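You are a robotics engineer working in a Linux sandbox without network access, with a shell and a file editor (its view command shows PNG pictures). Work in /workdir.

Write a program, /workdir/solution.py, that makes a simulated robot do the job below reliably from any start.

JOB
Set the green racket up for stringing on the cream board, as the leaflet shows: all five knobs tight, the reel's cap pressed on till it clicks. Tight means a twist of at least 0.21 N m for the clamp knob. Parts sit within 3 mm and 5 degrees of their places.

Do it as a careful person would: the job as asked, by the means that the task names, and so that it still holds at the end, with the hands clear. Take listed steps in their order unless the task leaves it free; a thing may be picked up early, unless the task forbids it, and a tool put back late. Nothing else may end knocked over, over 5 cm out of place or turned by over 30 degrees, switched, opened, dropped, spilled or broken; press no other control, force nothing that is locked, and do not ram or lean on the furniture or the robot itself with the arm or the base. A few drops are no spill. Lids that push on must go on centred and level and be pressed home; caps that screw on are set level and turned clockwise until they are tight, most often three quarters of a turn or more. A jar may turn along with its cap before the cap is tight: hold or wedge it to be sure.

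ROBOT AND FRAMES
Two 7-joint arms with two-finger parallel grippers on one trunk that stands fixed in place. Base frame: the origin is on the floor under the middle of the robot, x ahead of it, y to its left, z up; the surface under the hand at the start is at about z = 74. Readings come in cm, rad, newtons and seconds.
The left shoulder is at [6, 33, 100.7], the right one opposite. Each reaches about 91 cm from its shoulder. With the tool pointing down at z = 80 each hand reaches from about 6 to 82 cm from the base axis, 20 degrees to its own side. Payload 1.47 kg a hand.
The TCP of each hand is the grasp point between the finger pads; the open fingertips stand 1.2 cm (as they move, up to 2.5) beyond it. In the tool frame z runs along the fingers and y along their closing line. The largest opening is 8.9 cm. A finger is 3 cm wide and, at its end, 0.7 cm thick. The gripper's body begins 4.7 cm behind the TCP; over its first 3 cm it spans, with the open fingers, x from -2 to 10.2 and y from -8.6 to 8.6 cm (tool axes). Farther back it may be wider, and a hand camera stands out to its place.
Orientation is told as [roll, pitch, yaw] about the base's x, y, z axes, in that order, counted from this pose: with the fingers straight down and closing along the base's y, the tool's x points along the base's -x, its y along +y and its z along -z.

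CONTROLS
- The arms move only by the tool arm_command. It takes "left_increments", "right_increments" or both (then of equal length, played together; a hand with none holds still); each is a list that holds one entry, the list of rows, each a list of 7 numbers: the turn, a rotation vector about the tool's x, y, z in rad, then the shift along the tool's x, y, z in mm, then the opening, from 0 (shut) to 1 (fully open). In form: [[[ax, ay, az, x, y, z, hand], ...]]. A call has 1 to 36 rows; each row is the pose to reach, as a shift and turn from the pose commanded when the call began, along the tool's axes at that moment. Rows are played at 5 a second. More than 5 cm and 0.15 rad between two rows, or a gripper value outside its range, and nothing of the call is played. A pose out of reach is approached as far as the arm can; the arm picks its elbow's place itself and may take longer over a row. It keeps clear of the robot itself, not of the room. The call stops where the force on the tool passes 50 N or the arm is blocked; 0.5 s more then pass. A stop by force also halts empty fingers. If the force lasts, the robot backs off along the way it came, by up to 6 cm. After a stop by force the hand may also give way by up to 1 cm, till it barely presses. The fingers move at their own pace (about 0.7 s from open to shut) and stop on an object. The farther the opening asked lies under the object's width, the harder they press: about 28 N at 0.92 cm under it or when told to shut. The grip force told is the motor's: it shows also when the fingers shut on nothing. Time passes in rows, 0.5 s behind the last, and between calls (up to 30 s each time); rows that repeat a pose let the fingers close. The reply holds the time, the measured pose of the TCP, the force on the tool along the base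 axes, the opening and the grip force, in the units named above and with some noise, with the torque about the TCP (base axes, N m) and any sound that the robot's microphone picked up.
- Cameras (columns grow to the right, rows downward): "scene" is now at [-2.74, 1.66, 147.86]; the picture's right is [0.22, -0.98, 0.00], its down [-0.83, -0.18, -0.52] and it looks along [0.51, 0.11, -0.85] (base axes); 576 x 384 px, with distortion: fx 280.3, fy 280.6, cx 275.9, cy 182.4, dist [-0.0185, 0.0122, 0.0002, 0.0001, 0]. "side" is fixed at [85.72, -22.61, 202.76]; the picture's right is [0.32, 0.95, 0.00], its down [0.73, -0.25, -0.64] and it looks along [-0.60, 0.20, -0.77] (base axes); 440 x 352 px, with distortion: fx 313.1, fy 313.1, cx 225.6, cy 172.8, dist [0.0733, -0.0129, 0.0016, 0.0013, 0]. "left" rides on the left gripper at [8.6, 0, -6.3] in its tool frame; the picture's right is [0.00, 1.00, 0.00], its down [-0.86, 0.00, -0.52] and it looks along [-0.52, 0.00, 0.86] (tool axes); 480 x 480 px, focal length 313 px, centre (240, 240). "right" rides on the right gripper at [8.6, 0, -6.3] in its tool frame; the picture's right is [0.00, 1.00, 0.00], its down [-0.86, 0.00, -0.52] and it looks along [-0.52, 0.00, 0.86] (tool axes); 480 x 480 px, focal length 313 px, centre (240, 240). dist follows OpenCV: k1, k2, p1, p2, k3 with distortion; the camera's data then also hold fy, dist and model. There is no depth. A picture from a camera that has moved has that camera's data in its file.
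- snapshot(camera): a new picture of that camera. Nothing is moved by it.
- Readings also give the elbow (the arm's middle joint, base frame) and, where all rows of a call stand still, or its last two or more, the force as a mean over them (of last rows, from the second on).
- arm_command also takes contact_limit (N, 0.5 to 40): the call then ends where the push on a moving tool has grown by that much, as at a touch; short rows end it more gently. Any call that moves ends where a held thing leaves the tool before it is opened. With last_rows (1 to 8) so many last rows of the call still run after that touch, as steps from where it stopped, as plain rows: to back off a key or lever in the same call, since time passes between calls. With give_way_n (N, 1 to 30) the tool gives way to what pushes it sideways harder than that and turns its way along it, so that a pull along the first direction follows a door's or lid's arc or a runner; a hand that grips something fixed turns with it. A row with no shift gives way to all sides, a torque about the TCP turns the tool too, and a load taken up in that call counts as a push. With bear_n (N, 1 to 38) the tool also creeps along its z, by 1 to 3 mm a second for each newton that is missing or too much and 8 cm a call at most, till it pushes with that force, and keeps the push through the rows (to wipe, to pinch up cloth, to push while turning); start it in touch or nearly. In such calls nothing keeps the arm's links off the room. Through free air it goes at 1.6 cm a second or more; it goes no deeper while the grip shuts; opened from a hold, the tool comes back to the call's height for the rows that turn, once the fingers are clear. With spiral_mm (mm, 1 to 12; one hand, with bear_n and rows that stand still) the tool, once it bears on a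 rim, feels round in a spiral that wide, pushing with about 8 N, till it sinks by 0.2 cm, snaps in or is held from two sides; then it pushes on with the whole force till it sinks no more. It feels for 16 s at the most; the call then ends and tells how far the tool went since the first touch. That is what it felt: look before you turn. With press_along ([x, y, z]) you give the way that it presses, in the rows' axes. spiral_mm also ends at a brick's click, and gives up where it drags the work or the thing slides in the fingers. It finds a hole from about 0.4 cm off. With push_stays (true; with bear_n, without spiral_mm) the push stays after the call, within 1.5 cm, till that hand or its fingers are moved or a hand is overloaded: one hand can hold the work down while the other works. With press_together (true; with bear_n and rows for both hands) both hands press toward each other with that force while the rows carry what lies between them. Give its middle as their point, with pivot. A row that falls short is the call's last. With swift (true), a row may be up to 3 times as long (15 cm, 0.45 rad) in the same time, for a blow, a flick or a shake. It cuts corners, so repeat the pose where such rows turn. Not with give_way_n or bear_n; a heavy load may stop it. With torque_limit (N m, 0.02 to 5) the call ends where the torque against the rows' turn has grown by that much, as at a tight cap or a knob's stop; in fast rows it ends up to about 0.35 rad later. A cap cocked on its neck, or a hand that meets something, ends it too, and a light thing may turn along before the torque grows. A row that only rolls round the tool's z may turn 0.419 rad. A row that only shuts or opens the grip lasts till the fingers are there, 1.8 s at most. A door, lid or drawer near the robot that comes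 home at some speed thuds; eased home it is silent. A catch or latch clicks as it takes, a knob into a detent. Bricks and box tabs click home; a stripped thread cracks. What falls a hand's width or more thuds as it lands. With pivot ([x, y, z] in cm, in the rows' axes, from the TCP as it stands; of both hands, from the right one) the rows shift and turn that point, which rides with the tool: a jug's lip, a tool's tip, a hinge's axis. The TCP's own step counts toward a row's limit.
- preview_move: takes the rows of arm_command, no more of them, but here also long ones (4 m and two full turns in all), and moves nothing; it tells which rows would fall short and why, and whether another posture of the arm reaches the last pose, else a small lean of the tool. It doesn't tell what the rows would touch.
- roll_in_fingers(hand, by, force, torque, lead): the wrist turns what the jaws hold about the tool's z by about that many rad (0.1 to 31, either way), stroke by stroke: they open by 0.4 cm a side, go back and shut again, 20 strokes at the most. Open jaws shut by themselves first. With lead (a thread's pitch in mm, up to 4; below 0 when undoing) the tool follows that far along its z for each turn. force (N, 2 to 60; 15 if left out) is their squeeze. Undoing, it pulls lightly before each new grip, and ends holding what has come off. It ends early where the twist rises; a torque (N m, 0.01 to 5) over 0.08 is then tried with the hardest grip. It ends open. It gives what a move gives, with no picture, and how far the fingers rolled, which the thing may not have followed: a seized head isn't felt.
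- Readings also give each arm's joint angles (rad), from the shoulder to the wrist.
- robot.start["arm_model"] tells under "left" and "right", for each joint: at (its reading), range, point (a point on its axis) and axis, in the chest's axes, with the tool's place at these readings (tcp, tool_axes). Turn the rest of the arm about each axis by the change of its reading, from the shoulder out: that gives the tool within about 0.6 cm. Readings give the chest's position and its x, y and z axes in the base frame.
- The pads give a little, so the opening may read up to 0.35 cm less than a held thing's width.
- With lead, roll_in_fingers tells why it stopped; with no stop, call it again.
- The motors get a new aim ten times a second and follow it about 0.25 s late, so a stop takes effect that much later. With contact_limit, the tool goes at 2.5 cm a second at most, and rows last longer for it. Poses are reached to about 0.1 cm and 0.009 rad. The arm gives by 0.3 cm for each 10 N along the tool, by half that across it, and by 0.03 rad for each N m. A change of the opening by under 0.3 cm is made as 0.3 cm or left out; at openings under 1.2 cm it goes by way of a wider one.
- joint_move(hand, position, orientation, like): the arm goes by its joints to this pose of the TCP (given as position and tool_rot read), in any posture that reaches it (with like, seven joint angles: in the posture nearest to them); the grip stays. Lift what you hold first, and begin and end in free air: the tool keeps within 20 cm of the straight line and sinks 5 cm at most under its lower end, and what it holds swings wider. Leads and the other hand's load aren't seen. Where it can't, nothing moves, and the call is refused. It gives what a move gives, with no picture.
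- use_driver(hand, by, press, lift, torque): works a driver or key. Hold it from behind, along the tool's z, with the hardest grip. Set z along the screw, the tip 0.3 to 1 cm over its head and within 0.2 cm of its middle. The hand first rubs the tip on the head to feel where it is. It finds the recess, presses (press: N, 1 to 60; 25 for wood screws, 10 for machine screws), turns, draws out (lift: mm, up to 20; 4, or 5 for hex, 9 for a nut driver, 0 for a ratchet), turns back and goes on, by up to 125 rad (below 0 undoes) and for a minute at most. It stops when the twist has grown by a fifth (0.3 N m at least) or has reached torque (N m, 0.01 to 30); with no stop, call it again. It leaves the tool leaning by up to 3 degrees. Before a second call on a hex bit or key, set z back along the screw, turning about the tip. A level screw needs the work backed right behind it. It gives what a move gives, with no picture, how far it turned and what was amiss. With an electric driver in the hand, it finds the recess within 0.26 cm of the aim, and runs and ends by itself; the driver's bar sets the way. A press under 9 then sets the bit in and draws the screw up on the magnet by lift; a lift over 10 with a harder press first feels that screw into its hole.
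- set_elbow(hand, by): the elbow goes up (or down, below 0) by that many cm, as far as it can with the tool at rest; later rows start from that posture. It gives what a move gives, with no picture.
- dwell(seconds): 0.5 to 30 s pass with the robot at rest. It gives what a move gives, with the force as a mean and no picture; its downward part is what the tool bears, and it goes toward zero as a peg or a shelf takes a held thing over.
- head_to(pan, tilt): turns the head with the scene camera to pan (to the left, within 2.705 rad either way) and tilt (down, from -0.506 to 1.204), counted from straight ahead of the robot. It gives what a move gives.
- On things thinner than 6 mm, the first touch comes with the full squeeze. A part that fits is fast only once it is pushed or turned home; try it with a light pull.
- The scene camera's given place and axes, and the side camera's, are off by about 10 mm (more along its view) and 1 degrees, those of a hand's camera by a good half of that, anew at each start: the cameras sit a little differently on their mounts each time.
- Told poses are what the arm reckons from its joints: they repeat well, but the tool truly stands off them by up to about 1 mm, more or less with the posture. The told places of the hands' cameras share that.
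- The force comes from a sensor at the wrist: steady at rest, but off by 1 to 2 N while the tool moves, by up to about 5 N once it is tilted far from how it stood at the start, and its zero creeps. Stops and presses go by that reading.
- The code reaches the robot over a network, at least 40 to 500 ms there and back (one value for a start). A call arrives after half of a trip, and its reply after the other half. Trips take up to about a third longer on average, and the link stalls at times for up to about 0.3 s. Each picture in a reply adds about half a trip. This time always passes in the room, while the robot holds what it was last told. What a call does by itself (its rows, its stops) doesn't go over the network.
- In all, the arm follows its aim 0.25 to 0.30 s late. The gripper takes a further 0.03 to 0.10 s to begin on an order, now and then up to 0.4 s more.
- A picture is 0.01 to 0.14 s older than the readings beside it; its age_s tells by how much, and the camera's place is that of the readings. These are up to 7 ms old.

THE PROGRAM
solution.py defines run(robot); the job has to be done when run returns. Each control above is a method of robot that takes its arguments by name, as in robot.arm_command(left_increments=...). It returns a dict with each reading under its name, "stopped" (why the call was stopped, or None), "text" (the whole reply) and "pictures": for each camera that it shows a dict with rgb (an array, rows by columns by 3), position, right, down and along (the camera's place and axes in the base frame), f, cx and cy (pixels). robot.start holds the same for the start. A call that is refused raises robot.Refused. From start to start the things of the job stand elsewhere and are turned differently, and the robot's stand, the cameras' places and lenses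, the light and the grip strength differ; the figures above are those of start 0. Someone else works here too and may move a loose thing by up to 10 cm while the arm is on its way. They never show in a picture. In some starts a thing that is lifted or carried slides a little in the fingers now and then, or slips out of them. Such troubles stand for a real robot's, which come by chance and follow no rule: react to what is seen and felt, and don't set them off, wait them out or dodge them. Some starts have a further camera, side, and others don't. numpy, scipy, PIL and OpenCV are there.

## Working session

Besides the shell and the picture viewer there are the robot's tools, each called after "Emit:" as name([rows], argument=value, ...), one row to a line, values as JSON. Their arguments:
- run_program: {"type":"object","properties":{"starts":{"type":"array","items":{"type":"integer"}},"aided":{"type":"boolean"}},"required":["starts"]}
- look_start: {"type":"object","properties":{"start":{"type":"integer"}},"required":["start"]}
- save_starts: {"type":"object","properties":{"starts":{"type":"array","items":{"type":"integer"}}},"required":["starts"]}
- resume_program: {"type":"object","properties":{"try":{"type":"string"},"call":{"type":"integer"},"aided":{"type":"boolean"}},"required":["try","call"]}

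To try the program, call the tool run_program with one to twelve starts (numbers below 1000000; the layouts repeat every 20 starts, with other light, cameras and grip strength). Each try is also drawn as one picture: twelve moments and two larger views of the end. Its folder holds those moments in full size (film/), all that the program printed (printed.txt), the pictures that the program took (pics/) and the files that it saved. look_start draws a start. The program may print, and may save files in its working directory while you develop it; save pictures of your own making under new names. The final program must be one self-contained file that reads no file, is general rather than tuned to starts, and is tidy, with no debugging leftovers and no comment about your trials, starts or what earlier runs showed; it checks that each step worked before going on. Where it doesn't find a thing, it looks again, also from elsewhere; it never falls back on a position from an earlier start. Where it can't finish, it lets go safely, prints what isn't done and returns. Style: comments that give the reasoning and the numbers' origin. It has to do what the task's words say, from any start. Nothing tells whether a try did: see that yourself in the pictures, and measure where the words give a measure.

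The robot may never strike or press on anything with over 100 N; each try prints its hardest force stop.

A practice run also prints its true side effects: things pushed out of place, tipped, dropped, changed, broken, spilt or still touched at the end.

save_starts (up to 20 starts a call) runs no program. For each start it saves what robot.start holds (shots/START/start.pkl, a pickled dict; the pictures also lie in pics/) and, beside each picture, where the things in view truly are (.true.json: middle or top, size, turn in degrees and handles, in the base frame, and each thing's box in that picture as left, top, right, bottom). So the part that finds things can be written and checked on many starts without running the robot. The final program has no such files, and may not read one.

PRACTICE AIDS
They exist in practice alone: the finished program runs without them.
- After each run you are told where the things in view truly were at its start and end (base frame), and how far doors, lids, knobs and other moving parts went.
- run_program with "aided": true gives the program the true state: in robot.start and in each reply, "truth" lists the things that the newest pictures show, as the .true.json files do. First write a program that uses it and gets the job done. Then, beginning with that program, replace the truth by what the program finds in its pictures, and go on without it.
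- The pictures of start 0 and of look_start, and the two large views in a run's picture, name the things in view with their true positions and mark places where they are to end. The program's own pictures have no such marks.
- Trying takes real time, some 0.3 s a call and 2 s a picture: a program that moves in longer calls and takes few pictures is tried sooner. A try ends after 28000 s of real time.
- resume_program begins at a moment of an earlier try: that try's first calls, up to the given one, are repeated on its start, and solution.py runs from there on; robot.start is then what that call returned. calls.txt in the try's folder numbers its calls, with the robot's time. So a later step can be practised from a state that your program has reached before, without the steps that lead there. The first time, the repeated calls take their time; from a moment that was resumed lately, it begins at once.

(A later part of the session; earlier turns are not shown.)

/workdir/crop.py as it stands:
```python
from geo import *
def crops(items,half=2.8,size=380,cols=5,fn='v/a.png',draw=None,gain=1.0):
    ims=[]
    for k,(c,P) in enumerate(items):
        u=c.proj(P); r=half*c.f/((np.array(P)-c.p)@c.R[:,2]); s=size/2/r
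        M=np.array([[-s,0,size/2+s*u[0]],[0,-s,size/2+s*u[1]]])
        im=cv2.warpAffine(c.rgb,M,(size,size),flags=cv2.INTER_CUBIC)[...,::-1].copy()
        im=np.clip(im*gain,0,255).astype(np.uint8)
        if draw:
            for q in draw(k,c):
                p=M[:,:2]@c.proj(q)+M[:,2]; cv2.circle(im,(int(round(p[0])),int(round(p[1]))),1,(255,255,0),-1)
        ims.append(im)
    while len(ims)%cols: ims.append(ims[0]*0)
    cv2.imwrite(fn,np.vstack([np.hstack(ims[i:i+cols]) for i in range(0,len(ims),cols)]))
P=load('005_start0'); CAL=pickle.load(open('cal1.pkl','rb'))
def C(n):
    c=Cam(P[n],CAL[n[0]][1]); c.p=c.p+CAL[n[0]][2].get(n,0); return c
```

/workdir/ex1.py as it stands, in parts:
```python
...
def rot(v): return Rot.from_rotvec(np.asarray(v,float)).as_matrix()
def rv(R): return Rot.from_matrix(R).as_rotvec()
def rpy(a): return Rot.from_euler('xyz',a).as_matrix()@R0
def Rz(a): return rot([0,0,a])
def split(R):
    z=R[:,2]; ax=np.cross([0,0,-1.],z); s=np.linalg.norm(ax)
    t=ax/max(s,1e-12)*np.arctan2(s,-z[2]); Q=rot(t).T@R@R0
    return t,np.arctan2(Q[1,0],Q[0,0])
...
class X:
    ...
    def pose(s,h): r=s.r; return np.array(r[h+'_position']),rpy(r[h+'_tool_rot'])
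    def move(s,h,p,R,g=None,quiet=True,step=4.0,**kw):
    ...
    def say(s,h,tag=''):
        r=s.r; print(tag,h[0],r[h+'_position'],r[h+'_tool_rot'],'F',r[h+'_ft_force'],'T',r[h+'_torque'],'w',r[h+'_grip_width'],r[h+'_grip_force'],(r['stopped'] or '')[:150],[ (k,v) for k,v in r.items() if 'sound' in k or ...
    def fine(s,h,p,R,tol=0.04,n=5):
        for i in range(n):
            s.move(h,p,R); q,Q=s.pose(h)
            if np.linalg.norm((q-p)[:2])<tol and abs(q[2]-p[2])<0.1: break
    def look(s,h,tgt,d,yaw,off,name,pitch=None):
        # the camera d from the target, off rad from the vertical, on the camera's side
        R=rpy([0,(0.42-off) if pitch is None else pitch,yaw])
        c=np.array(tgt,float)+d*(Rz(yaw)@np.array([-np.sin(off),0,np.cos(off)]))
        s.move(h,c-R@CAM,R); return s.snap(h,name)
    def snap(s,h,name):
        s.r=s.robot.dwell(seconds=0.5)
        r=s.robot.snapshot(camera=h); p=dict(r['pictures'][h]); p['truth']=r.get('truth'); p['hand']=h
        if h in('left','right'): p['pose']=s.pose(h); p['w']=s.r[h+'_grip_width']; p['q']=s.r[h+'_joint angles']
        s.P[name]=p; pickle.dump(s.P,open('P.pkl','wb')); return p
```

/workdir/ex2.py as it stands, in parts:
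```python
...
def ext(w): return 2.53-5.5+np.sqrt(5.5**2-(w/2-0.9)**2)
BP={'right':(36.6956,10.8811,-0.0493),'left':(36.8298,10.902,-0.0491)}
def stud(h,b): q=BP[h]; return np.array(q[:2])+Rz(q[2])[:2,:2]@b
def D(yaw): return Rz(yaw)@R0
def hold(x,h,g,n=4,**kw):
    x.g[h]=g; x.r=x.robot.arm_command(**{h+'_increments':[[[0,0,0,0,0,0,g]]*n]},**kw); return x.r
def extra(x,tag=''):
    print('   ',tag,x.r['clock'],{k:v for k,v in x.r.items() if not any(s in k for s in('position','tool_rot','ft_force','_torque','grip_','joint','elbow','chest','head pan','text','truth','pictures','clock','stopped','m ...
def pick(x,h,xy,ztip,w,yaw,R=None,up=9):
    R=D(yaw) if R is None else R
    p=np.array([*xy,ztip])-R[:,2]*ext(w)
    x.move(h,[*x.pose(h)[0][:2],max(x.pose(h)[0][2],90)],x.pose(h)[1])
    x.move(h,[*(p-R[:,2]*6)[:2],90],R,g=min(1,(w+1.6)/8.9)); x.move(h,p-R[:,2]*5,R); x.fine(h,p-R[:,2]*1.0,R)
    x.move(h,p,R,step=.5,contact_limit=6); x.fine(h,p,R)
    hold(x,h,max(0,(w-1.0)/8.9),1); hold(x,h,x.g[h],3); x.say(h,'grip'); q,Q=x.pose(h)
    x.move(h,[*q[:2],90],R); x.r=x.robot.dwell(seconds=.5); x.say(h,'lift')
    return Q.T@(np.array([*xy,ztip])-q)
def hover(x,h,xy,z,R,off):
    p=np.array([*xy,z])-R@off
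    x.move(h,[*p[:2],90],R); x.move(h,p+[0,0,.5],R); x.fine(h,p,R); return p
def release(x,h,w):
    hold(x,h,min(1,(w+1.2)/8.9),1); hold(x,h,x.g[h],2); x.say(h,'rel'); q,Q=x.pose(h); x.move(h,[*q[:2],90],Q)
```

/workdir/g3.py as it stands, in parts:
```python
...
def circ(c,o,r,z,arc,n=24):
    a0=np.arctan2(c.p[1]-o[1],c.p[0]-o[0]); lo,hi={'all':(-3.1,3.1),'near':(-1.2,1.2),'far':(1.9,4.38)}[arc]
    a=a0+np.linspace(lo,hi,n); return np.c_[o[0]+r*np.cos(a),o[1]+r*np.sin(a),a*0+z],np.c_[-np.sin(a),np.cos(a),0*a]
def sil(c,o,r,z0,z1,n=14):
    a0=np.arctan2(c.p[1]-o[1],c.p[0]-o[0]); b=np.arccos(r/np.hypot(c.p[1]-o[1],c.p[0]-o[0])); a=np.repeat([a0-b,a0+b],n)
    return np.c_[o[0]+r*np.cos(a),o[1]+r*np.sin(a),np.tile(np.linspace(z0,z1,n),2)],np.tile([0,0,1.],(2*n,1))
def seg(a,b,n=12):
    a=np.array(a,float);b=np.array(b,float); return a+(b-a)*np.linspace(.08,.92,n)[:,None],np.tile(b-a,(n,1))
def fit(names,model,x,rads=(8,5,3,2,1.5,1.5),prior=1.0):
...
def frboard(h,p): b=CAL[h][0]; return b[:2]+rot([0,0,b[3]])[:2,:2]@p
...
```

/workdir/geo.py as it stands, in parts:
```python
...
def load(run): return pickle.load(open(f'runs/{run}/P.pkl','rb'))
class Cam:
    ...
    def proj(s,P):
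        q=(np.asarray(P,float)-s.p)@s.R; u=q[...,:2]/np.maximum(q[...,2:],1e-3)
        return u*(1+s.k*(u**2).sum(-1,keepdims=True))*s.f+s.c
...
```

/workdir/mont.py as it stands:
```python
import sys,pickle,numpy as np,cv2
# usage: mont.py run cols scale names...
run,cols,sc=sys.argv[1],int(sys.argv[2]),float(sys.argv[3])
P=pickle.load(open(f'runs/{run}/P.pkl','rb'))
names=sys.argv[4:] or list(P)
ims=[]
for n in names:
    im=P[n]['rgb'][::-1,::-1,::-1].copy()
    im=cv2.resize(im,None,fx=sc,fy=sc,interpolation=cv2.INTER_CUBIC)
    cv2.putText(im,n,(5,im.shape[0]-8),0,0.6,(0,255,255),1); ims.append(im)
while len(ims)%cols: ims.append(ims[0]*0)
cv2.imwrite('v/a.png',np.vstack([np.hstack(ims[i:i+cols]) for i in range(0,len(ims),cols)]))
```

```bash
cd /workdir; python3 mont.py 006_start0 4 1 p0 h0 d0 d2; head -2 runs/006_start0/printed.txt
```

```text
grip r [38.29, -9.12, 78.08] [0.002, -0.004, -1.571] F [0.0, -0.2, 0.2] T [0.03, 0.01, 0.01] w 3.4 24.9  
lift r [38.36, -9.12, 89.94] [0.001, 0.0, -1.57] F [0.1, 0.1, -0.1] T [-0.02, 0.02, 0.0] w 3.4 24.8  
```

View /workdir/v/a.png

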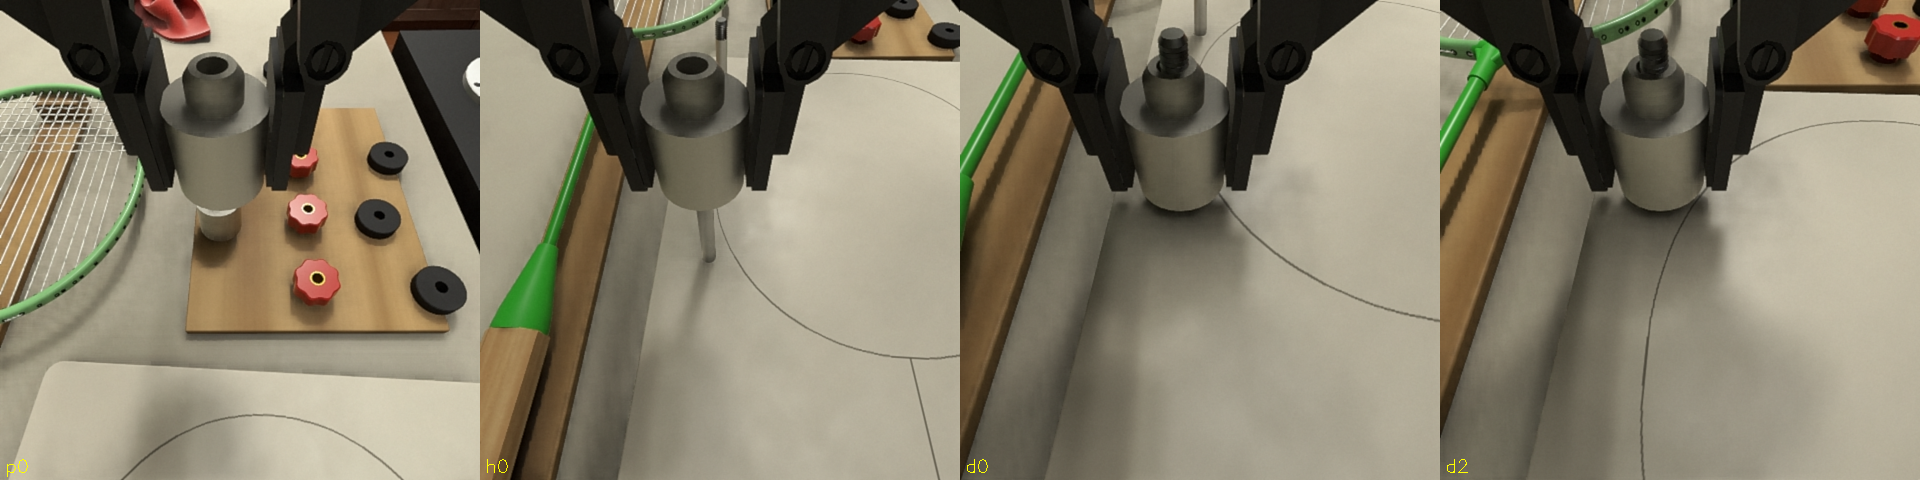

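```bash
cd /workdir; cat > g5.py <<'E'
from g3 import *
def lying(c,x):
    Rr=rot([0,0,x[3]])@rot([0,np.pi/2+x[4],0]); 
    class L: p=(c.p-x[:3])@Rr
    o=[0,0]; m=[sil(L,o,1.7,-2.1,1.1),circ(L,o,1.7,1.22,'near'),circ(L,o,1.7,-2.3,'near'),sil(L,o,.9,1.5,1.9,4)]
    return [(a@Rr.T+x[:3],b@Rr.T) for a,b in m]
x,m=fit(['rp4','rp5','rp1'],lying,[40.4,-32.7,75.6,np.radians(-99),0]); print(x)
E
python3 g5.py; cat ex1.py ex2.py > solution.py; cat >> solution.py <<'E'
def run(robot):
    x=X(robot); h='right'
    x.g[h]=1
    c=np.array([40.4,-32.7,75.65]); a=np.radians(-99)
    # camera on the base's side?  pitching by +90 turns the tool's -x (away from the camera) down
    yaw=a+np.pi; R=Rz(yaw)@rpy([0,-0.2,0]); ax=np.array([np.cos(a),np.sin(a),0])
    g=c-ax*0.3
    off=pick(x,h,g[:2],74.75,3.4,0,R)
    q,Q=x.pose(h); x.snap(h,'a')
    base=off+R.T@(c-ax*2.3-[*g[:2],74.75]); axt=R.T@ax; print(base,axt)
    R2=Rz(yaw)@rpy([0,np.pi/2-0.2,0]); print(R2@axt)
    R2=Rz(-H*3)@rpy([0,np.pi/2-0.2,0])
    print(robot.preview_move(right_increments=[[list(rv(Q.T@R2))+[0,0,0,.2]]])['text'])
    x.move(h,[30,-25,95],R); x.move(h,[30,-25,95],R2); x.say(h,'turned'); print(x.r['right_joint angles'],x.r['right_elbow'])
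    x.snap(h,'b'); x.snap('scene','c')
    p=np.array([38.3,-14,75.8])-R2@base
    x.move(h,p+[0,0,5],R2);x.move(h,p,R2); x.move(h,p-[0,0,1.5],R2,step=.2,contact_limit=4); x.say(h,f'set {p}'); print(x.r['right_joint angles'],x.r['right_elbow'])
    x.snap('scene','d')
    release(x,h,3.4)
    x.move(h,[38,-14,95],D(-H))
    x.look(h,[38.3,-14,77],17,-H,.5,'e')
E
```

```text
   n 239 med 0.32  [ 40.358 -32.735  75.546  -1.731   0.008]
```

Emit:
resume_program(try="006_start0", call=92, aided=true)

```text
start 0: the program ran to its end; ended at 164 s after 36 calls; force stops 0; side effects: none; picture: runs/007_start0/film.png
truly, at the start (base frame, cm): stringing board middle [37.3, 22.1, 78.3], turned -93.0 degrees; part-strung racket middle [56.5, 3.4, 77.1], turned -90.0 degrees; frame post middle [38.3, -9.1, 77.1], turned -90.0 degrees; clamp pad middle [23.8, -8.8, 75.3], turned -117.0 degrees; frame post middle [39.3, -14.8, 77.1], turned 134.0 degrees; clamp pad middle [26.7, -14.9, 75.3], turned -90.0 degrees; frame post middle [38.3, -20.7, 77.1], turned -90.0 degrees; clamp pad middle [24.3, -21.6, 75.3], turned 81.0 degrees; frame post middle [40.4, -32.7, 75.6], turned 171.0 degrees; clamp pad middle [33.4, -36.9, 74.5], turned -144.0 degrees; shaft saddle middle [56.3, 55.9, 77.0], turned -47.0 degrees; shaft bar middle [52.5, 63.0, 75.4], turned -90.0 degrees; string reel middle [29.7, 63.2, 75.5], turned 18.0 degrees; brake ring middle [47.4, 57.2, 75.2], turned -101.0 degrees; clamp knob middle [32.5, -9.1, 75.7], turned 90.0 degrees; clamp knob middle [32.5, -14.9, 75.7], turned 90.0 degrees
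truly, at the end (base frame, cm): stringing board middle [37.3, 22.1, 78.3], turned -93.0 degrees; part-strung racket middle [56.5, 3.4, 77.1], turned -90.0 degrees; frame post middle [47.5, 17.2, 78.4], turned -90.0 degrees; clamp pad middle [23.8, -8.8, 75.3], turned -117.0 degrees; frame post middle [26.7, 18.3, 78.4], turned 137.0 degrees; clamp pad middle [26.7, -14.9, 75.3], turned -90.0 degrees; frame post middle [46.8, 3.6, 78.4], turned -90.0 degrees; clamp pad middle [24.3, -21.6, 75.3], turned 81.0 degrees; frame post middle [38.5, -13.7, 77.1], turned 161.0 degrees; clamp pad middle [33.4, -36.9, 74.5], turned -144.0 degrees; shaft saddle middle [56.3, 55.9, 77.0], turned -47.0 degrees; shaft bar middle [52.5, 63.0, 75.4], turned -90.0 degrees; string reel middle [29.7, 63.2, 75.5], turned 18.0 degrees; brake ring middle [47.4, 57.2, 75.2], turned -101.0 degrees; clamp knob middle [32.5, -9.1, 75.7], turned 90.0 degrees; clamp knob middle [32.5, -14.9, 75.7], turned 90.0 degrees
grip r [40.35, -32.88, 77.19] [0.0, -0.2, 1.409] F [-0.1, 0.0, 0.2] T [-0.01, 0.0, 0.0] w 3.11 16.8  
lift r [40.32, -32.88, 90.02] [-0.001, -0.199, 1.417] F [-0.4, 0.2, -0.4] T [-0.04, -0.06, -0.01] w 3.11 17.2  
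[-2.13020106 -0.01893553  2.00313495] [ 9.80066578e-01 -7.62030373e-17 -1.98669331e-01]
[8.10340909e-17 2.70730479e-17 1.00000000e+00]
every row is in reach
turned r [30.11, -24.95, 95.05] [-0.023, 1.37, 1.548] F [0.7, 0.2, 1.5] T [0.22, 0.06, -0.13] w 3.11 16.5  
[0.042, 0.288, 0.962, 2.278, -0.709, 2.061, 2.909] [17.0, -28.2, 127.9]
[ 38.28 -12.46  78.29] r [38.49, -12.47, 79.18] [-0.002, 1.295, 1.577] F [-2.0, -8.2, 32.2] T [2.81, 0.51, 0.11] w 3.11 16.8  
set [ 38.28106447 -12.46        78.28570034] r [38.51, -12.48, 79.15] [0.0, 1.291, 1.576] F [1.0, -0.4, 3.8] T [0.4, 0.07, -0.17] w 3.11 17.0 stopped in row 3 (right hand): the force on the tool changed by as much as was asked; the commanded pose now lies on the row's line, as far along as t 
[0.459, 0.991, 0.641, 1.625, -0.92, 2.08, 3.035] [28.69, -18.32, 113.19]
rel r [38.5, -12.46, 79.13] [-0.002, 1.29, 1.578] F [0.5, 0.2, 1.8] T [0.2, 0.07, -0.12] w 4.55 0.0
```

```bash
cd /workdir; python3 -c "
from geo import *
P=load('007_start0'); Q=load('004_start0')
a=cv2.resize(P['c']['rgb'][40:280,250:490],(600,600),interpolation=cv2.INTER_CUBIC)
b=cv2.resize(P['d']['rgb'][40:280,220:460],(600,600),interpolation=cv2.INTER_CUBIC)
c=cv2.resize(Q['d']['rgb'][::-1,::-1][0:260,170:430],(600,600),interpolation=cv2.INTER_CUBIC)
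cv2.imwrite('v/a.png',np.hstack([a,b,c])[...,::-1])"
```

```text
(no output)
```

View /workdir/v/a.png

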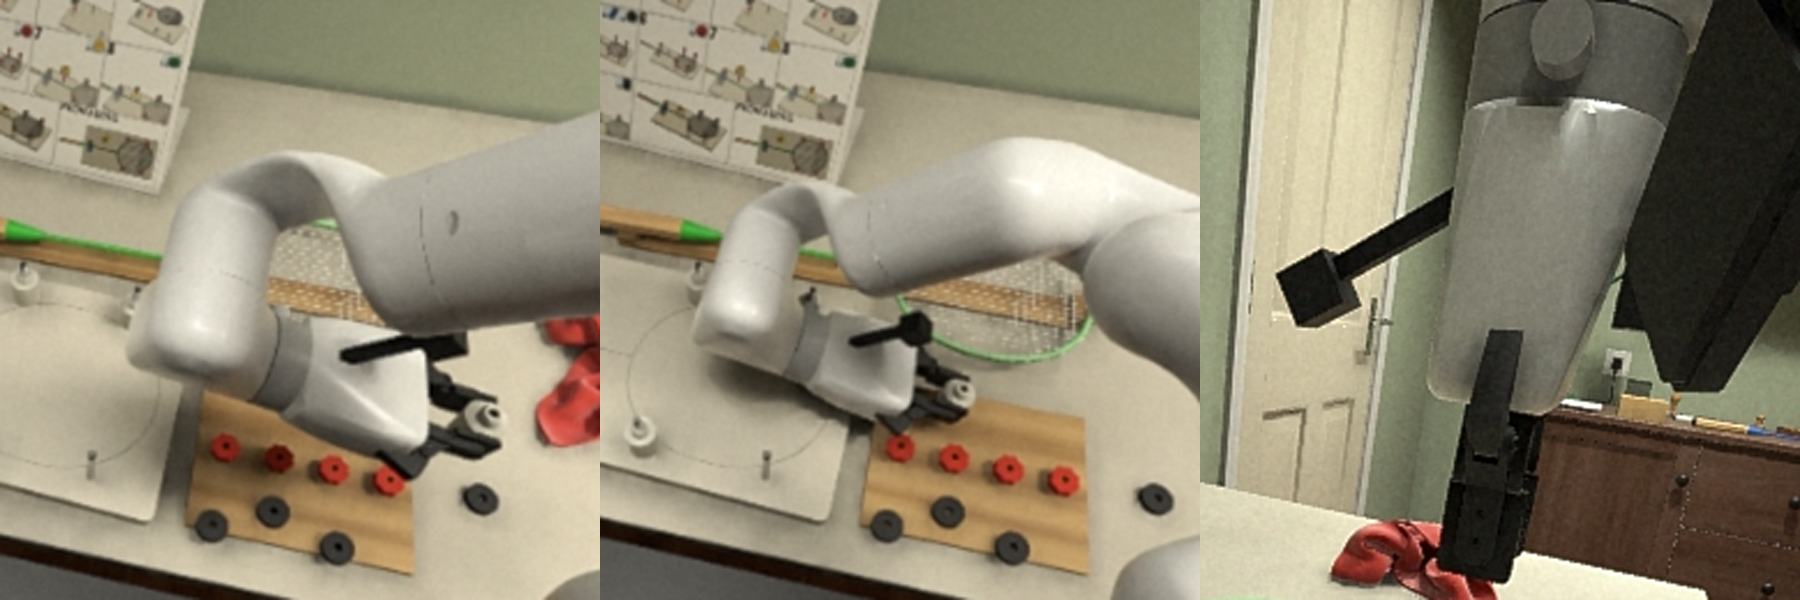

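```bash
cd /workdir; cat > g6.py <<'E'
from crop import *
Q=load('004_start0'); ims=[]
for n,p,yaw,ax in (('a',[39.97,-5.02,95.02],0.002,0),('b',[40,-5.06,95],-1.578,1),('c',[40.03,-4.93,95.01],-1.567,1)):
    c=Cam(Q[n],CAL['l'][1]); R=rot([0,0,yaw])@np.diag([-1,1,-1.]); res=.04
    U,Z=np.meshgrid(np.arange(-12,12,res),np.arange(-20,4,res))
    L=np.zeros(U.shape+(3,)); L[...,ax]=U; L[...,2]=Z
    uv=c.proj(L@R.T+p+np.array([.13,.02,0])).astype(np.float32); im=cv2.remap(c.rgb,uv[...,0],uv[...,1],cv2.INTER_CUBIC)
    im=(255*(im/255.)**.55).astype(np.uint8)[...,::-1].copy()
    for u in range(-12,12,2):
        for z in range(-20,4,2): cv2.circle(im,(int((u+12)/res),int((z+20)/res)),2 if u and z else 4,(0,0,255),-1)
    ims.append(im)
cv2.imwrite('v/a.png',np.hstack(ims))
E
python3 g6.py
```

```text
(no output)
```

View /workdir/v/a.png

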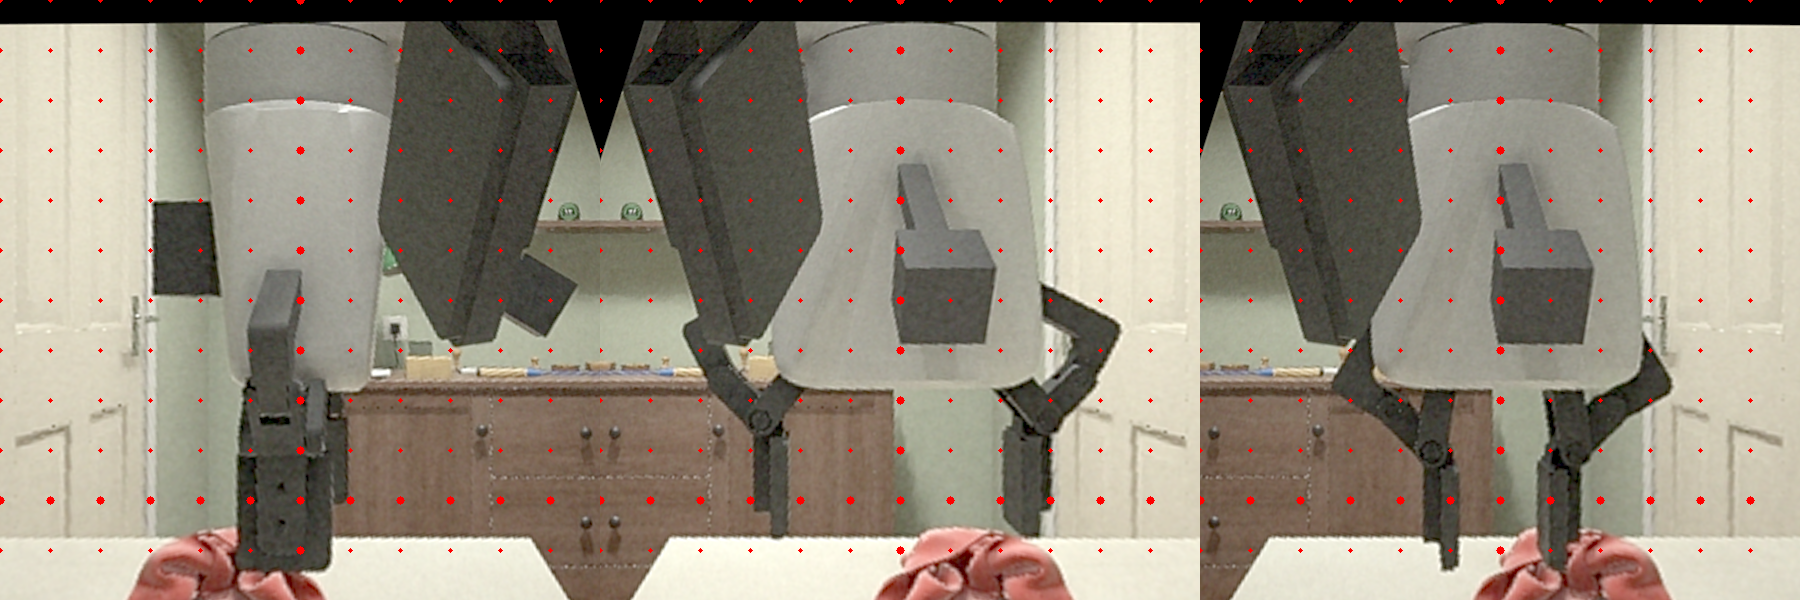

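```bash
cd /workdir; tail -2 runs/007_start0/calls.txt; sed -i 's/hold(x,h,max(0,(w-1.0)\/8.9),1)/hold(x,h,0,1)/; s/(r\[.stopped.\] or ..)\[:150\]/(r["stopped"] or "")[11:90]/' ex2.py ex1.py; cat ex1.py ex2.py > solution.py; cat >> solution.py <<'E'
def run(robot):
    x=X(robot); h='right'
    off=pick(x,h,(38.5,-13.7),76.6,3.4,-H)+[0,0,1.8]; R=D(-H)
    p=hover(x,h,stud(h,(-10.4,-6.82)),83.0,R,off)
    x.move(h,p-[0,0,7.4],R,step=.4,contact_limit=8); x.say(h,f'down seat at {p[2]-6.9}')
    hold(x,h,0,10,bear_n=20); x.say(h,'bear')
    release(x,h,3.4)
    x.move(h,[35,-30,100],D(-H))
    h='left'
    off=pick(x,h,(56.384,55.925),76.6,3.4,0.747)+[0,0,1.8]; R=D(-0.0491+np.pi)
    x.snap(h,'sad')
    p=hover(x,h,stud(h,(0,32.25)),83.0,R,off)
    x.snap(h,'sadh')
    x.move(h,p-[0,0,7.4],R,step=.3,contact_limit=8); x.say(h,f'down seat at {p[2]-6.9}')
    hold(x,h,0,10,bear_n=15); x.say(h,'bear')
    release(x,h,3.4)
    # racket
    c=np.array([56.305+.13,-17.715+.02,77.18]); Y=23.; ya=-0.008
    g=c+Rz(ya)@[0,Y,0]; R=D(H+ya)
    off=pick(x,h,g[:2],76.4,0.7,0,R)+[0,0,-0.78]
    x.r=robot.dwell(seconds=2); x.say(h,'held'); print(x.r['left_mean force'])
    x.snap(h,'rk')
    R=D(H-0.0491); p=hover(x,h,stud(h,(0,Y)),83.8,R,off)
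    x.look('right',[37,10,83],22,-H*3,.5,'rkh')
    x.move(h,p-[0,0,2.2],R,step=.3,contact_limit=4); x.say(h,'d1'); x.fine(h,p-[0,0,2.2],R)
    x.snap('right','rk2')
    x.move(h,p-[0,0,4.2],R,step=.2,contact_limit=4); x.say(h,f'seat at {p[2]-3.65}')
    release(x,h,0.7)
    x.snap('right','rk3')
E
```

```text
127 163.8 s dwell
128 163.9 s snapshot
```

Emit:
resume_program(try="007_start0", call=127, aided=true)

```text
start 0: the program ran to its end; ended at 285 s after 97 calls; force stops 0; side effects: none; picture: runs/008_start0/film.png
truly, at the start (base frame, cm): stringing board middle [37.3, 22.1, 78.3], turned -93.0 degrees; part-strung racket middle [56.5, 3.4, 77.1], turned -90.0 degrees; frame post middle [38.3, -9.1, 77.1], turned -90.0 degrees; clamp pad middle [23.8, -8.8, 75.3], turned -117.0 degrees; frame post middle [39.3, -14.8, 77.1], turned 134.0 degrees; clamp pad middle [26.7, -14.9, 75.3], turned -90.0 degrees; frame post middle [38.3, -20.7, 77.1], turned -90.0 degrees; clamp pad middle [24.3, -21.6, 75.3], turned 81.0 degrees; frame post middle [40.4, -32.7, 75.6], turned 171.0 degrees; clamp pad middle [33.4, -36.9, 74.5], turned -144.0 degrees; shaft saddle middle [56.3, 55.9, 77.0], turned -47.0 degrees; shaft bar middle [52.5, 63.0, 75.4], turned -90.0 degrees; string reel middle [29.7, 63.2, 75.5], turned 18.0 degrees; brake ring middle [47.4, 57.2, 75.2], turned -101.0 degrees; clamp knob middle [32.5, -9.1, 75.7], turned 90.0 degrees; clamp knob middle [32.5, -14.9, 75.7], turned 90.0 degrees
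truly, at the end (base frame, cm): stringing board middle [37.3, 22.1, 78.3], turned -93.0 degrees; part-strung racket middle [37.9, 32.1, 80.1], turned -93.0 degrees; frame post middle [47.5, 17.2, 78.4], turned -90.0 degrees; clamp pad middle [23.8, -8.8, 75.3], turned -117.0 degrees; frame post middle [26.7, 18.3, 78.4], turned 137.0 degrees; clamp pad middle [26.7, -14.9, 75.3], turned -90.0 degrees; frame post middle [46.8, 3.6, 78.4], turned -90.0 degrees; clamp pad middle [24.3, -21.6, 75.3], turned 81.0 degrees; frame post middle [26.0, 4.7, 78.4], turned 159.0 degrees; clamp pad middle [33.4, -36.9, 74.5], turned -144.0 degrees; shaft saddle middle [38.4, 43.1, 78.3], turned 88.0 degrees; shaft bar middle [52.5, 63.0, 75.4], turned -90.0 degrees; string reel middle [29.7, 63.2, 75.5], turned 18.0 degrees; brake ring middle [47.4, 57.2, 75.2], turned -101.0 degrees; clamp knob middle [32.5, -9.1, 75.7], turned 90.0 degrees; clamp knob middle [32.5, -14.9, 75.7], turned 90.0 degrees
grip r [38.53, -13.72, 79.08] [0.002, 0.003, -1.571] F [-0.2, -0.4, 0.3] T [0.05, -0.03, 0.0] w 3.18 27.9  
lift r [38.54, -13.71, 89.98] [0.002, 0.003, -1.571] F [0.2, -0.1, 0.3] T [0.0, 0.03, 0.0] w 3.18 28.1  
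down seat at 80.3799838533849 r [25.97, 4.62, 80.36] [-0.003, 0.007, -1.569] F [0.4, -0.4, 1.1] T [0.03, 0.06, 0.0] w 3.18 27.7 row 19 (right hand): the force on the tool changed by as much as was asked; the 
bear r [25.97, 4.62, 80.35] [-0.002, 0.01, -1.567] F [-0.6, -6.5, 19.6] T [0.04, 0.11, 0.08] w 3.15 27.9  
rel r [25.98, 4.62, 80.35] [-0.002, 0.01, -1.566] F [0.1, -0.5, 0.7] T [0.05, 0.02, 0.01] w 4.55 0.2  
[25.98  4.62 90.  ] r [25.94, 4.54, 89.17] [-0.005, 0.005, -1.576] F [0.1, -0.3, 0.2] T [0.03, 0.02, 0.0] w 4.55 0.0  
grip l [56.44, 55.9, 79.11] [-0.002, 0.003, 0.742] F [0.6, -0.6, 0.2] T [-0.01, -0.02, 0.01] w 3.4 28.2  
lift l [56.41, 55.92, 89.95] [0.0, 0.002, 0.749] F [0.0, 0.0, -2.2] T [0.0, -0.02, 0.0] w 3.4 27.9  
down seat at 80.40994429706119 l [38.5, 43.14, 86.99] [-0.002, 0.001, 3.087] F [0.1, -0.8, -0.8] T [0.08, -0.01, 0.0] w 3.4 28.2 row 4 (left hand): the force on the tool changed by as much as was asked; the c 
bear l [38.5, 43.16, 86.99] [0.0, 0.005, 3.088] F [-5.3, -1.0, 14.3] T [0.04, -0.01, -0.01] w 3.4 28.1  
rel l [38.46, 43.16, 86.99] [0.0, 0.003, 3.088] F [0.4, -0.1, 0.2] T [0.01, 0.06, 0.0] w 4.55 0.1  
[38.46 43.16 90.  ] l [38.42, 43.11, 89.34] [0.002, -0.003, 3.088] F [0.2, 0.1, -0.2] T [0.0, 0.04, 0.0] w 4.55 0.1  
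grip l [56.64, 5.31, 78.91] [0.0, -0.005, 1.562] F [0.0, -0.3, -0.2] T [0.06, 0.01, 0.02] w 0.7 28.1  
lift l [56.66, 5.24, 90.02] [0.002, 0.004, 1.562] F [0.2, -0.2, -0.9] T [-0.01, 0.04, 0.0] w 0.7 28.5  
held l [56.66, 5.24, 90.03] [0.002, 0.004, 1.562] F [0.1, -0.2, -0.9] T [-0.02, 0.02, 0.0] w 0.7 28.3  
[0.16, -0.14, -0.86]
d1 l [37.94, 33.93, 83.35] [-0.002, 0.0, 1.522] F [0.4, 0.2, -0.7] T [-0.07, 0.07, 0.0] w 0.7 27.9  
seat at 81.87993902262915 l [37.99, 33.92, 81.95] [0.002, -0.002, 1.524] F [-0.4, -0.1, 0.4] T [0.19, 0.05, 0.06] w 0.7 27.8 row 10 (left hand): the force on the tool changed by as much as was asked; the  
rel l [37.99, 33.92, 81.95] [0.002, -0.002, 1.524] F [0.3, 0.1, 0.4] T [0.0, 0.04, 0.0] w 1.89 0.0
```

```bash
cd /workdir; cat > g7.py <<'E'
from g3 import *
Q=load('008_start0')
def box(c,x):
    Rr=rot([0,0,x[3]])@rot([0,x[4],0]); w=lambda a,b,z:x[:3]+Rr@[a,b,z]
    s=np.sign((c.p-x[:3])@Rr[:,0])
    return [seg(w(s*3.6,-1.7,4.4),w(s*3.6,1.7,4.4)),seg(w(s*3.6,-1.7,0),w(s*3.6,1.7,0)),seg(w(s*3.6,-1.7,0),w(s*3.6,-1.7,4.4)),seg(w(s*3.6,1.7,0),w(s*3.6,1.7,4.4)),circ(c,w(2.2,0,0),.46,w(2.2,0,4.4)[2],'all'),circ(c,w(-2.2,0,0),.46,w(-2.2,0,4.4)[2],'all')]
sh=[]
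for n,yaw in(('sad',.747),('sadh',-.049)):
    c=Cam(Q[n],CAL['l'][1]); p,R=Q[n]['pose']
    x,m=fit([c],box,[*(p-[0,0,4.31]),yaw,0]); print(x,p,(x[:3]-p)@R); sh.append((c,m[0][1],p))
c=Cam(Q['sadh'],CAL['l'][1]); E=frboard('l',(2.2,32.25)); F=frboard('l',(-2.2,32.25)); print(E,F)
sh[1]=(c,np.vstack([sh[1][1],sil(c,E,.4,76.1,82.6)[0],sil(c,F,.4,76.1,81.8)[0]]),sh[1][2]-[0,0,3])
for n in('rkh','rk2','rk3'): sh.append((Cam(Q[n],CAL['r'][1]),[],[37,10,81]))
ims=[]
for c,q,p in sh[:2]+sh[3:]:
    im=c.rgb[...,::-1].copy()
    for u in q: cv2.circle(im,tuple(np.round(c.proj(u)).astype(int)),1,(255,255,0),-1)
    ims.append(im[::-1,::-1])
cv2.imwrite('v/a.png',np.hstack(ims))
E
python3 g7.py; tail -3 runs/008_start0/calls.txt
```

```text
   n 101 med 0.32  [56.422 55.865 85.581  0.747  0.004] [56.41 55.92 89.95] [ 0.02  -0.048  4.369]
   n 101 med 0.26  [38.593 43.195 82.955 -0.051  0.003] [38.41 43.17 87.35] [ 0.199 -0.026  4.395]
[40.609 43.005] [36.214 43.221]
222 283.4 s arm_command
223 284.5 s dwell
224 284.6 s snapshot
```

View /workdir/v/a.png

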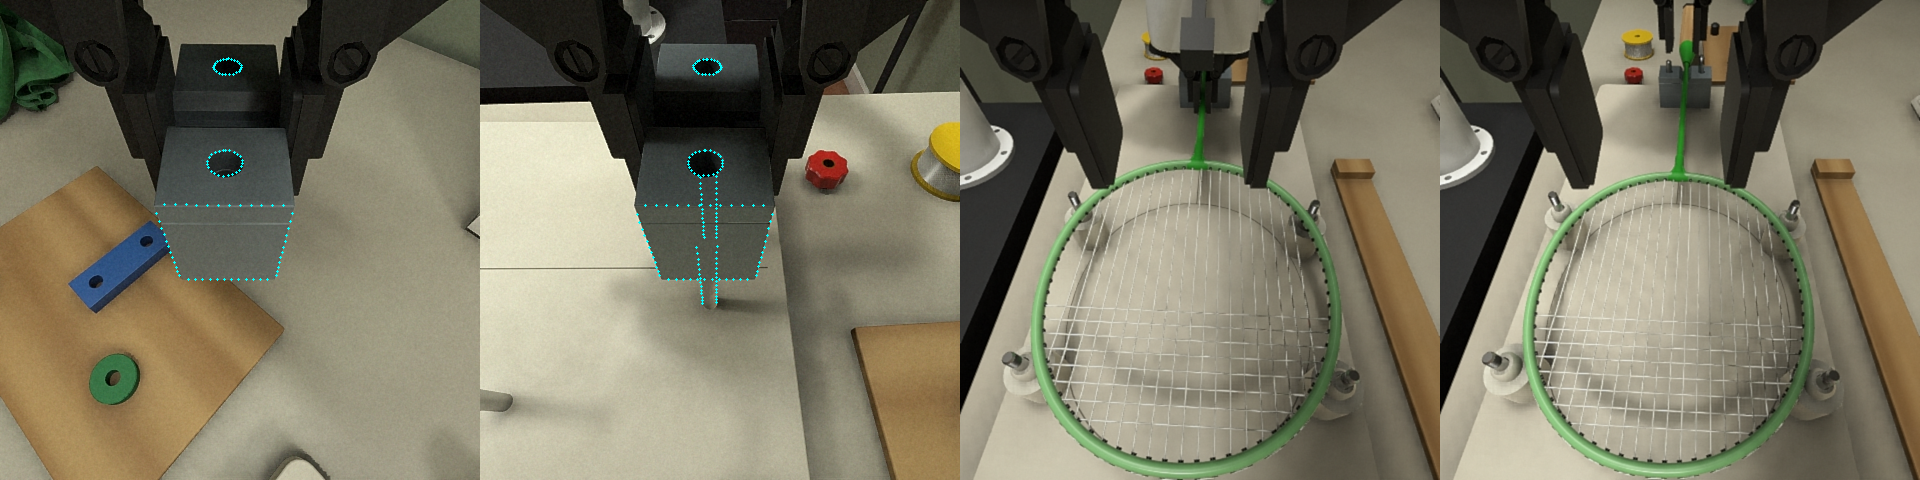

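```bash
cd /workdir; python3 -c "
from geo import *
np.set_printoptions(precision=3,suppress=True,linewidth=170)
P=load('005_start0')
for n,p in list(P.items())[::2]:
    q,R=p['pose']; c=Cam(p)
    M=R.T@c.R; a=np.arctan2(-M[0,2],M[2,2])
    M0=np.array([[0,1,0],[-np.cos(.5433),0,-np.sin(.5433)],[-np.sin(.5433),0,np.cos(.5433)]]).T
    d=c.p-q-R@[8.6,0,-6.3]
    print(n,q,'base',d*10,'tool',d@R*10,Rot.from_matrix(M@M0.T).as_rotvec()*1000)
"
```

```text
rb0 [35.5  10.03 95.35] base [-0.042 -0.274  0.208] tool [ 0.046 -0.274 -0.208] [ 0.664 -0.729  0.685]
rb2 [36.52 10.02 95.46] base [-0.002 -0.174  0.093] tool [ 0.011  0.174 -0.091] [0.683 0.004 0.586]
rb4 [37.01  8.84 97.14] base [-0.539  0.27   0.084] tool [ 0.283 -0.539  0.007] [-0.597 -1.25   0.03 ]
rs0 [45.65  2.52 90.2 ] base [-0.201 -0.046 -0.322] tool [ 0.305 -0.044  0.226] [-0.157 -2.071  0.399]
rs2 [28.91  3.48 90.21] base [-0.086  0.137 -0.299] tool [ 0.03  -0.138  0.309] [-1.215 -0.114 -0.122]
rp0 [ 35.47 -15.04  88.24] base [-0.318 -0.208  0.138] tool [ 0.305 -0.209 -0.164] [ 0.121 -0.764 -0.256]
rp2 [ 38.12 -14.97  88.81] base [-0.106  0.354  0.043] tool [-0.114 -0.354  0.01 ] [-1.469  0.447 -0.2  ]
rp4 [ 38.04 -33.95  87.3 ] base [-0.329  0.13   0.456] tool [ 0.09  -0.329 -0.466] [-0.416 -0.312  0.318]
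rr0 [ 56.4  -17.09  93.55] base [-0.142  0.211  0.192] tool [ 0.164  0.211 -0.173] [-0.094 -0.443  0.996]
rr2 [ 55.94 -19.88  93.34] base [ 0.067 -0.341  0.175] tool [ 0.326 -0.065 -0.202] [ 1.577 -0.604  1.698]
lb0 [35.49 14.16 95.34] base [0.663 0.543 0.254] tool [-0.658  0.541 -0.271] [ 0.606 -0.413  1.435]
lb2 [36.49 15.96 95.48] base [0.988 0.031 0.236] tool [ 1.009 -0.031 -0.117] [ 1.03  -0.117  0.964]
lb4 [36.96 24.95 99.12] base [ 1.261 -0.17   0.184] tool [ 0.22  -1.261 -0.123] [ 0.776 -0.654  0.545]
ls0 [37.1  43.96 89.05] base [0.753 0.506 0.184] tool [-0.768  0.505  0.107] [ 0.652 -1.495  1.269]
ls2 [44.22 34.06 89.2 ] base [ 0.752 -0.068 -0.016] tool [-0.693 -0.07   0.292] [ 0.038 -1.998  0.869]
lp0 [53.46 59.09 87.16] base [ 1.27  -0.001 -0.044] tool [-1.263 -0.005  0.148] [-0.115 -1.184  0.874]
lp2 [52.5  58.97 87.23] base [ 1.321  0.463 -0.179] tool [ 1.331 -0.463  0.08 ] [-0.782  0.561 -0.256]
lp4 [45.97 66.68 85.62] base [ 1.28  -0.113 -0.08 ] tool [ 0.135 -1.279  0.045] [ 0.145 -0.097 -0.203]
lp6 [33.5  59.02 86.56] base [ 1.378  0.127 -0.051] tool [ 1.244 -0.129 -0.595] [ 0.381 -0.436  0.568]
lr1 [56.   22.73 93.61] base [ 1.38  -0.415  0.178] tool [ 0.41  -1.383 -0.166] [ 1.649 -0.355 -0.622]
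```

```bash
cd /workdir; sed -i "s/'left':(36.8298,10.902,-0.0491)/'left':(36.73,10.89,-0.0491)/" ex2.py; cat >> ex2.py <<'E'
def put(x,h,b,tip,seat,R,off,w,tag):
    p=hover(x,h,stud(h,b),tip+.4,R,off)
    x.move(h,p-[0,0,tip+.4-seat+.4],R,step=.25,contact_limit=6); q=x.pose(h)[0]; print(tag,'bottom at',round((q+R@off)[2],2),'expected',seat,x.r[h+'_grip_width'],x.r[h+'_ft_force'],bool(x.r['stopped']))
E
sed -i "s/x.say(h,'grip'); //; s/; x.say(h,'lift')//; s/ x.say(h,'rel');//" ex2.py
cat ex1.py ex2.py > solution.py; cat >> solution.py <<'E'
def run(robot):
    x=X(robot); h='right'; R=D(-H)
    x.move('left',[40,50,98],D(H))
    for xy,z,b in (((26.7,-14.92),74.8,(10.4,6.82)),((23.8,-8.8),74.8,(-10.4,6.82)),((24.3,-21.6),74.8,(10.4,-6.82)),((33.4,-36.9),74,(-10.4,-6.82))):
        off=pick(x,h,xy,z+.2,3.4,-H)+[0,0,.2]
        if z==74: x.snap(h,'pad')
        put(x,h,b,82.6,80.7,R,off,3.4,'pad'); release(x,h,3.4)
    h='left'; R=D(-0.0491)
    off=pick(x,h,(52.46,63.01),75,2.6,0)+[0,0,.2]; x.snap(h,'bar')
    put(x,h,(0,32.25),82.6,80.5,R,off,2.6,'bar'); release(x,h,2.6)
    h='right'; R=D(-H)
    off=pick(x,h,(32.5,-14.91),75.2,3.2,-H)+[0,0,.4]; x.snap(h,'knob')
    put(x,h,(10.4,6.82),82.6,81.7,R,off,3.2,'knob')
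    x.snap(h,'knob1')
    for i in range(3):
        x.r=robot.roll_in_fingers(hand=h,by=14,force=20,torque=0.3,lead=1.25); x.say(h,'roll'); extra(x)
        x.snap(h,f'knob{i+2}')
E
```

```text
(no output)
```

Emit:
resume_program(try="008_start0", call=223, aided=true)

```text
start 0: the program ran to its end; ended at 670 s after 156 calls; force stops 0; side effects: none; picture: runs/009_start0/film.png
truly, at the start (base frame, cm): stringing board middle [37.3, 22.1, 78.3], turned -93.0 degrees; part-strung racket middle [56.5, 3.4, 77.1], turned -90.0 degrees; frame post middle [38.3, -9.1, 77.1], turned -90.0 degrees; clamp pad middle [23.8, -8.8, 75.3], turned -117.0 degrees; frame post middle [39.3, -14.8, 77.1], turned 134.0 degrees; clamp pad middle [26.7, -14.9, 75.3], turned -90.0 degrees; frame post middle [38.3, -20.7, 77.1], turned -90.0 degrees; clamp pad middle [24.3, -21.6, 75.3], turned 81.0 degrees; frame post middle [40.4, -32.7, 75.6], turned 171.0 degrees; clamp pad middle [33.4, -36.9, 74.5], turned -144.0 degrees; shaft saddle middle [56.3, 55.9, 77.0], turned -47.0 degrees; shaft bar middle [52.5, 63.0, 75.4], turned -90.0 degrees; string reel middle [29.7, 63.2, 75.5], turned 18.0 degrees; brake ring middle [47.4, 57.2, 75.2], turned -101.0 degrees; clamp knob middle [32.5, -9.1, 75.7], turned 90.0 degrees; clamp knob middle [32.5, -14.9, 75.7], turned 90.0 degrees
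truly, at the end (base frame, cm): stringing board middle [37.3, 22.1, 78.3], turned -93.0 degrees; part-strung racket middle [37.9, 32.1, 80.1], turned -93.0 degrees; frame post middle [47.5, 17.2, 78.4], turned -90.0 degrees; frame post middle [26.7, 18.3, 78.4], turned 137.0 degrees; clamp pad middle [47.4, 17.2, 81.2], turned -90.0 degrees; frame post middle [46.8, 3.6, 78.4], turned -90.0 degrees; clamp pad middle [46.8, 3.6, 81.2], turned 81.0 degrees; frame post middle [26.0, 4.6, 78.4], turned 160.0 degrees; clamp pad middle [26.0, 4.6, 81.2], turned -143.0 degrees; shaft saddle middle [38.4, 43.1, 78.3], turned 88.0 degrees; shaft bar middle [38.3, 43.1, 81.1], turned -93.0 degrees; string reel middle [29.7, 63.2, 75.5], turned 18.0 degrees; brake ring middle [47.4, 57.2, 75.2], turned -101.0 degrees; clamp knob middle [47.5, 17.2, 82.7], turned -113.0 degrees; clamp knob middle [32.5, -20.7, 75.7], turned 90.0 degrees; clamp knob middle [32.5, -26.5, 75.7], turned 90.0 degrees
pad bottom at 80.63 expected 80.7 3.4 [0.0, -0.3, 1.3] True
pad bottom at 80.64 expected 80.7 3.11 [0.4, -0.2, 5.6] False
pad bottom at 80.59 expected 80.7 3.37 [-0.2, -0.4, 0.9] True
pad bottom at 80.64 expected 80.7 3.37 [-0.2, -0.5, 1.0] True
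bar bottom at 80.49 expected 80.5 2.59 [0.0, -0.3, 1.2] True
knob bottom at 82.4 expected 81.7 3.15 [0.5, -0.3, 0.9] True
roll r [47.51, 17.15, 84.85] [-0.005, -0.007, -0.81] F [0.1, -0.2, 0.7] T [0.01, 0.04, 0.0] w 4.66 0.2  
     543.8 {'fingers rolled': 9.721, 'strokes': 6}
roll r [47.56, 17.18, 84.68] [-0.019, -0.011, -0.286] F [-0.1, -0.1, 0.9] T [0.02, -0.01, 0.0] w 4.51 0.2  
     607.6 {'fingers rolled': 10.996, 'strokes': 6}
roll r [47.5, 17.18, 84.4] [-0.007, -0.024, -1.721] F [-0.2, -0.1, 0.7] T [0.01, -0.01, 0.0] w 4.62 0.1  
     668.5 {'fingers rolled': 13.998, 'strokes': 6}
```

```bash
cd /workdir; python3 mont.py 009_start0 4 0.9 pad bar knob knob1 knob2 knob4; tail -3 runs/009_start0/calls.txt; cat ex1.py ex2.py > solution.py; cat >> solution.py <<'E'
def txt(r): print([l for l in r['text'].split('\n') if not any(s in l for s in('left_','position','tool_rot','ft_force','grip_','joint','elbow','chest','head pan','clock','mean force'))])
def run(robot):
    x=X(robot); h='right'; R=D(-H); txt(x.r); x.g[h]=.5
    for i in range(2):
        x.r=robot.roll_in_fingers(hand=h,by=14,force=20,torque=0.3,lead=1.25); x.say(h,'roll'); txt(x.r)
    x.snap(h,f'knob')
    hold(x,h,0,1); hold(x,h,0,3); x.say(h,'shut')
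    x.r=robot.arm_command(right_increments=[[[0,0,0.04*k,0,0,0,0] for k in range(1,16)]],torque_limit=0.3); x.say(h,'tq'); txt(x.r)
    x.r=robot.dwell(seconds=.5); x.say(h,'tq')
    release(x,h,3.4)
    off=pick(x,h,(32.5,-20.7),75.2,3.2,-H)+[0,0,.4]; R=D(-0.2)
    put(x,h,(-10.4,6.82),82.6,81.7,R,off,3.2,'knob')
    for i in range(3):
        x.r=robot.arm_command(right_increments=[[[0,0,0.35*k,0,0,0.35*k/6.283*1.25,0] for k in range(1,5)]],torque_limit=0.3); x.say(h,'tq'); print(x.r['clock'])
    for i in range(3):
        x.r=robot.roll_in_fingers(hand=h,by=31,force=20,torque=0.3,lead=1.25); x.say(h,'roll'); txt(x.r); print(x.r['clock'])
E
```

```text
377 668.5 s roll_in_fingers
378 669.6 s dwell
379 669.7 s snapshot
```

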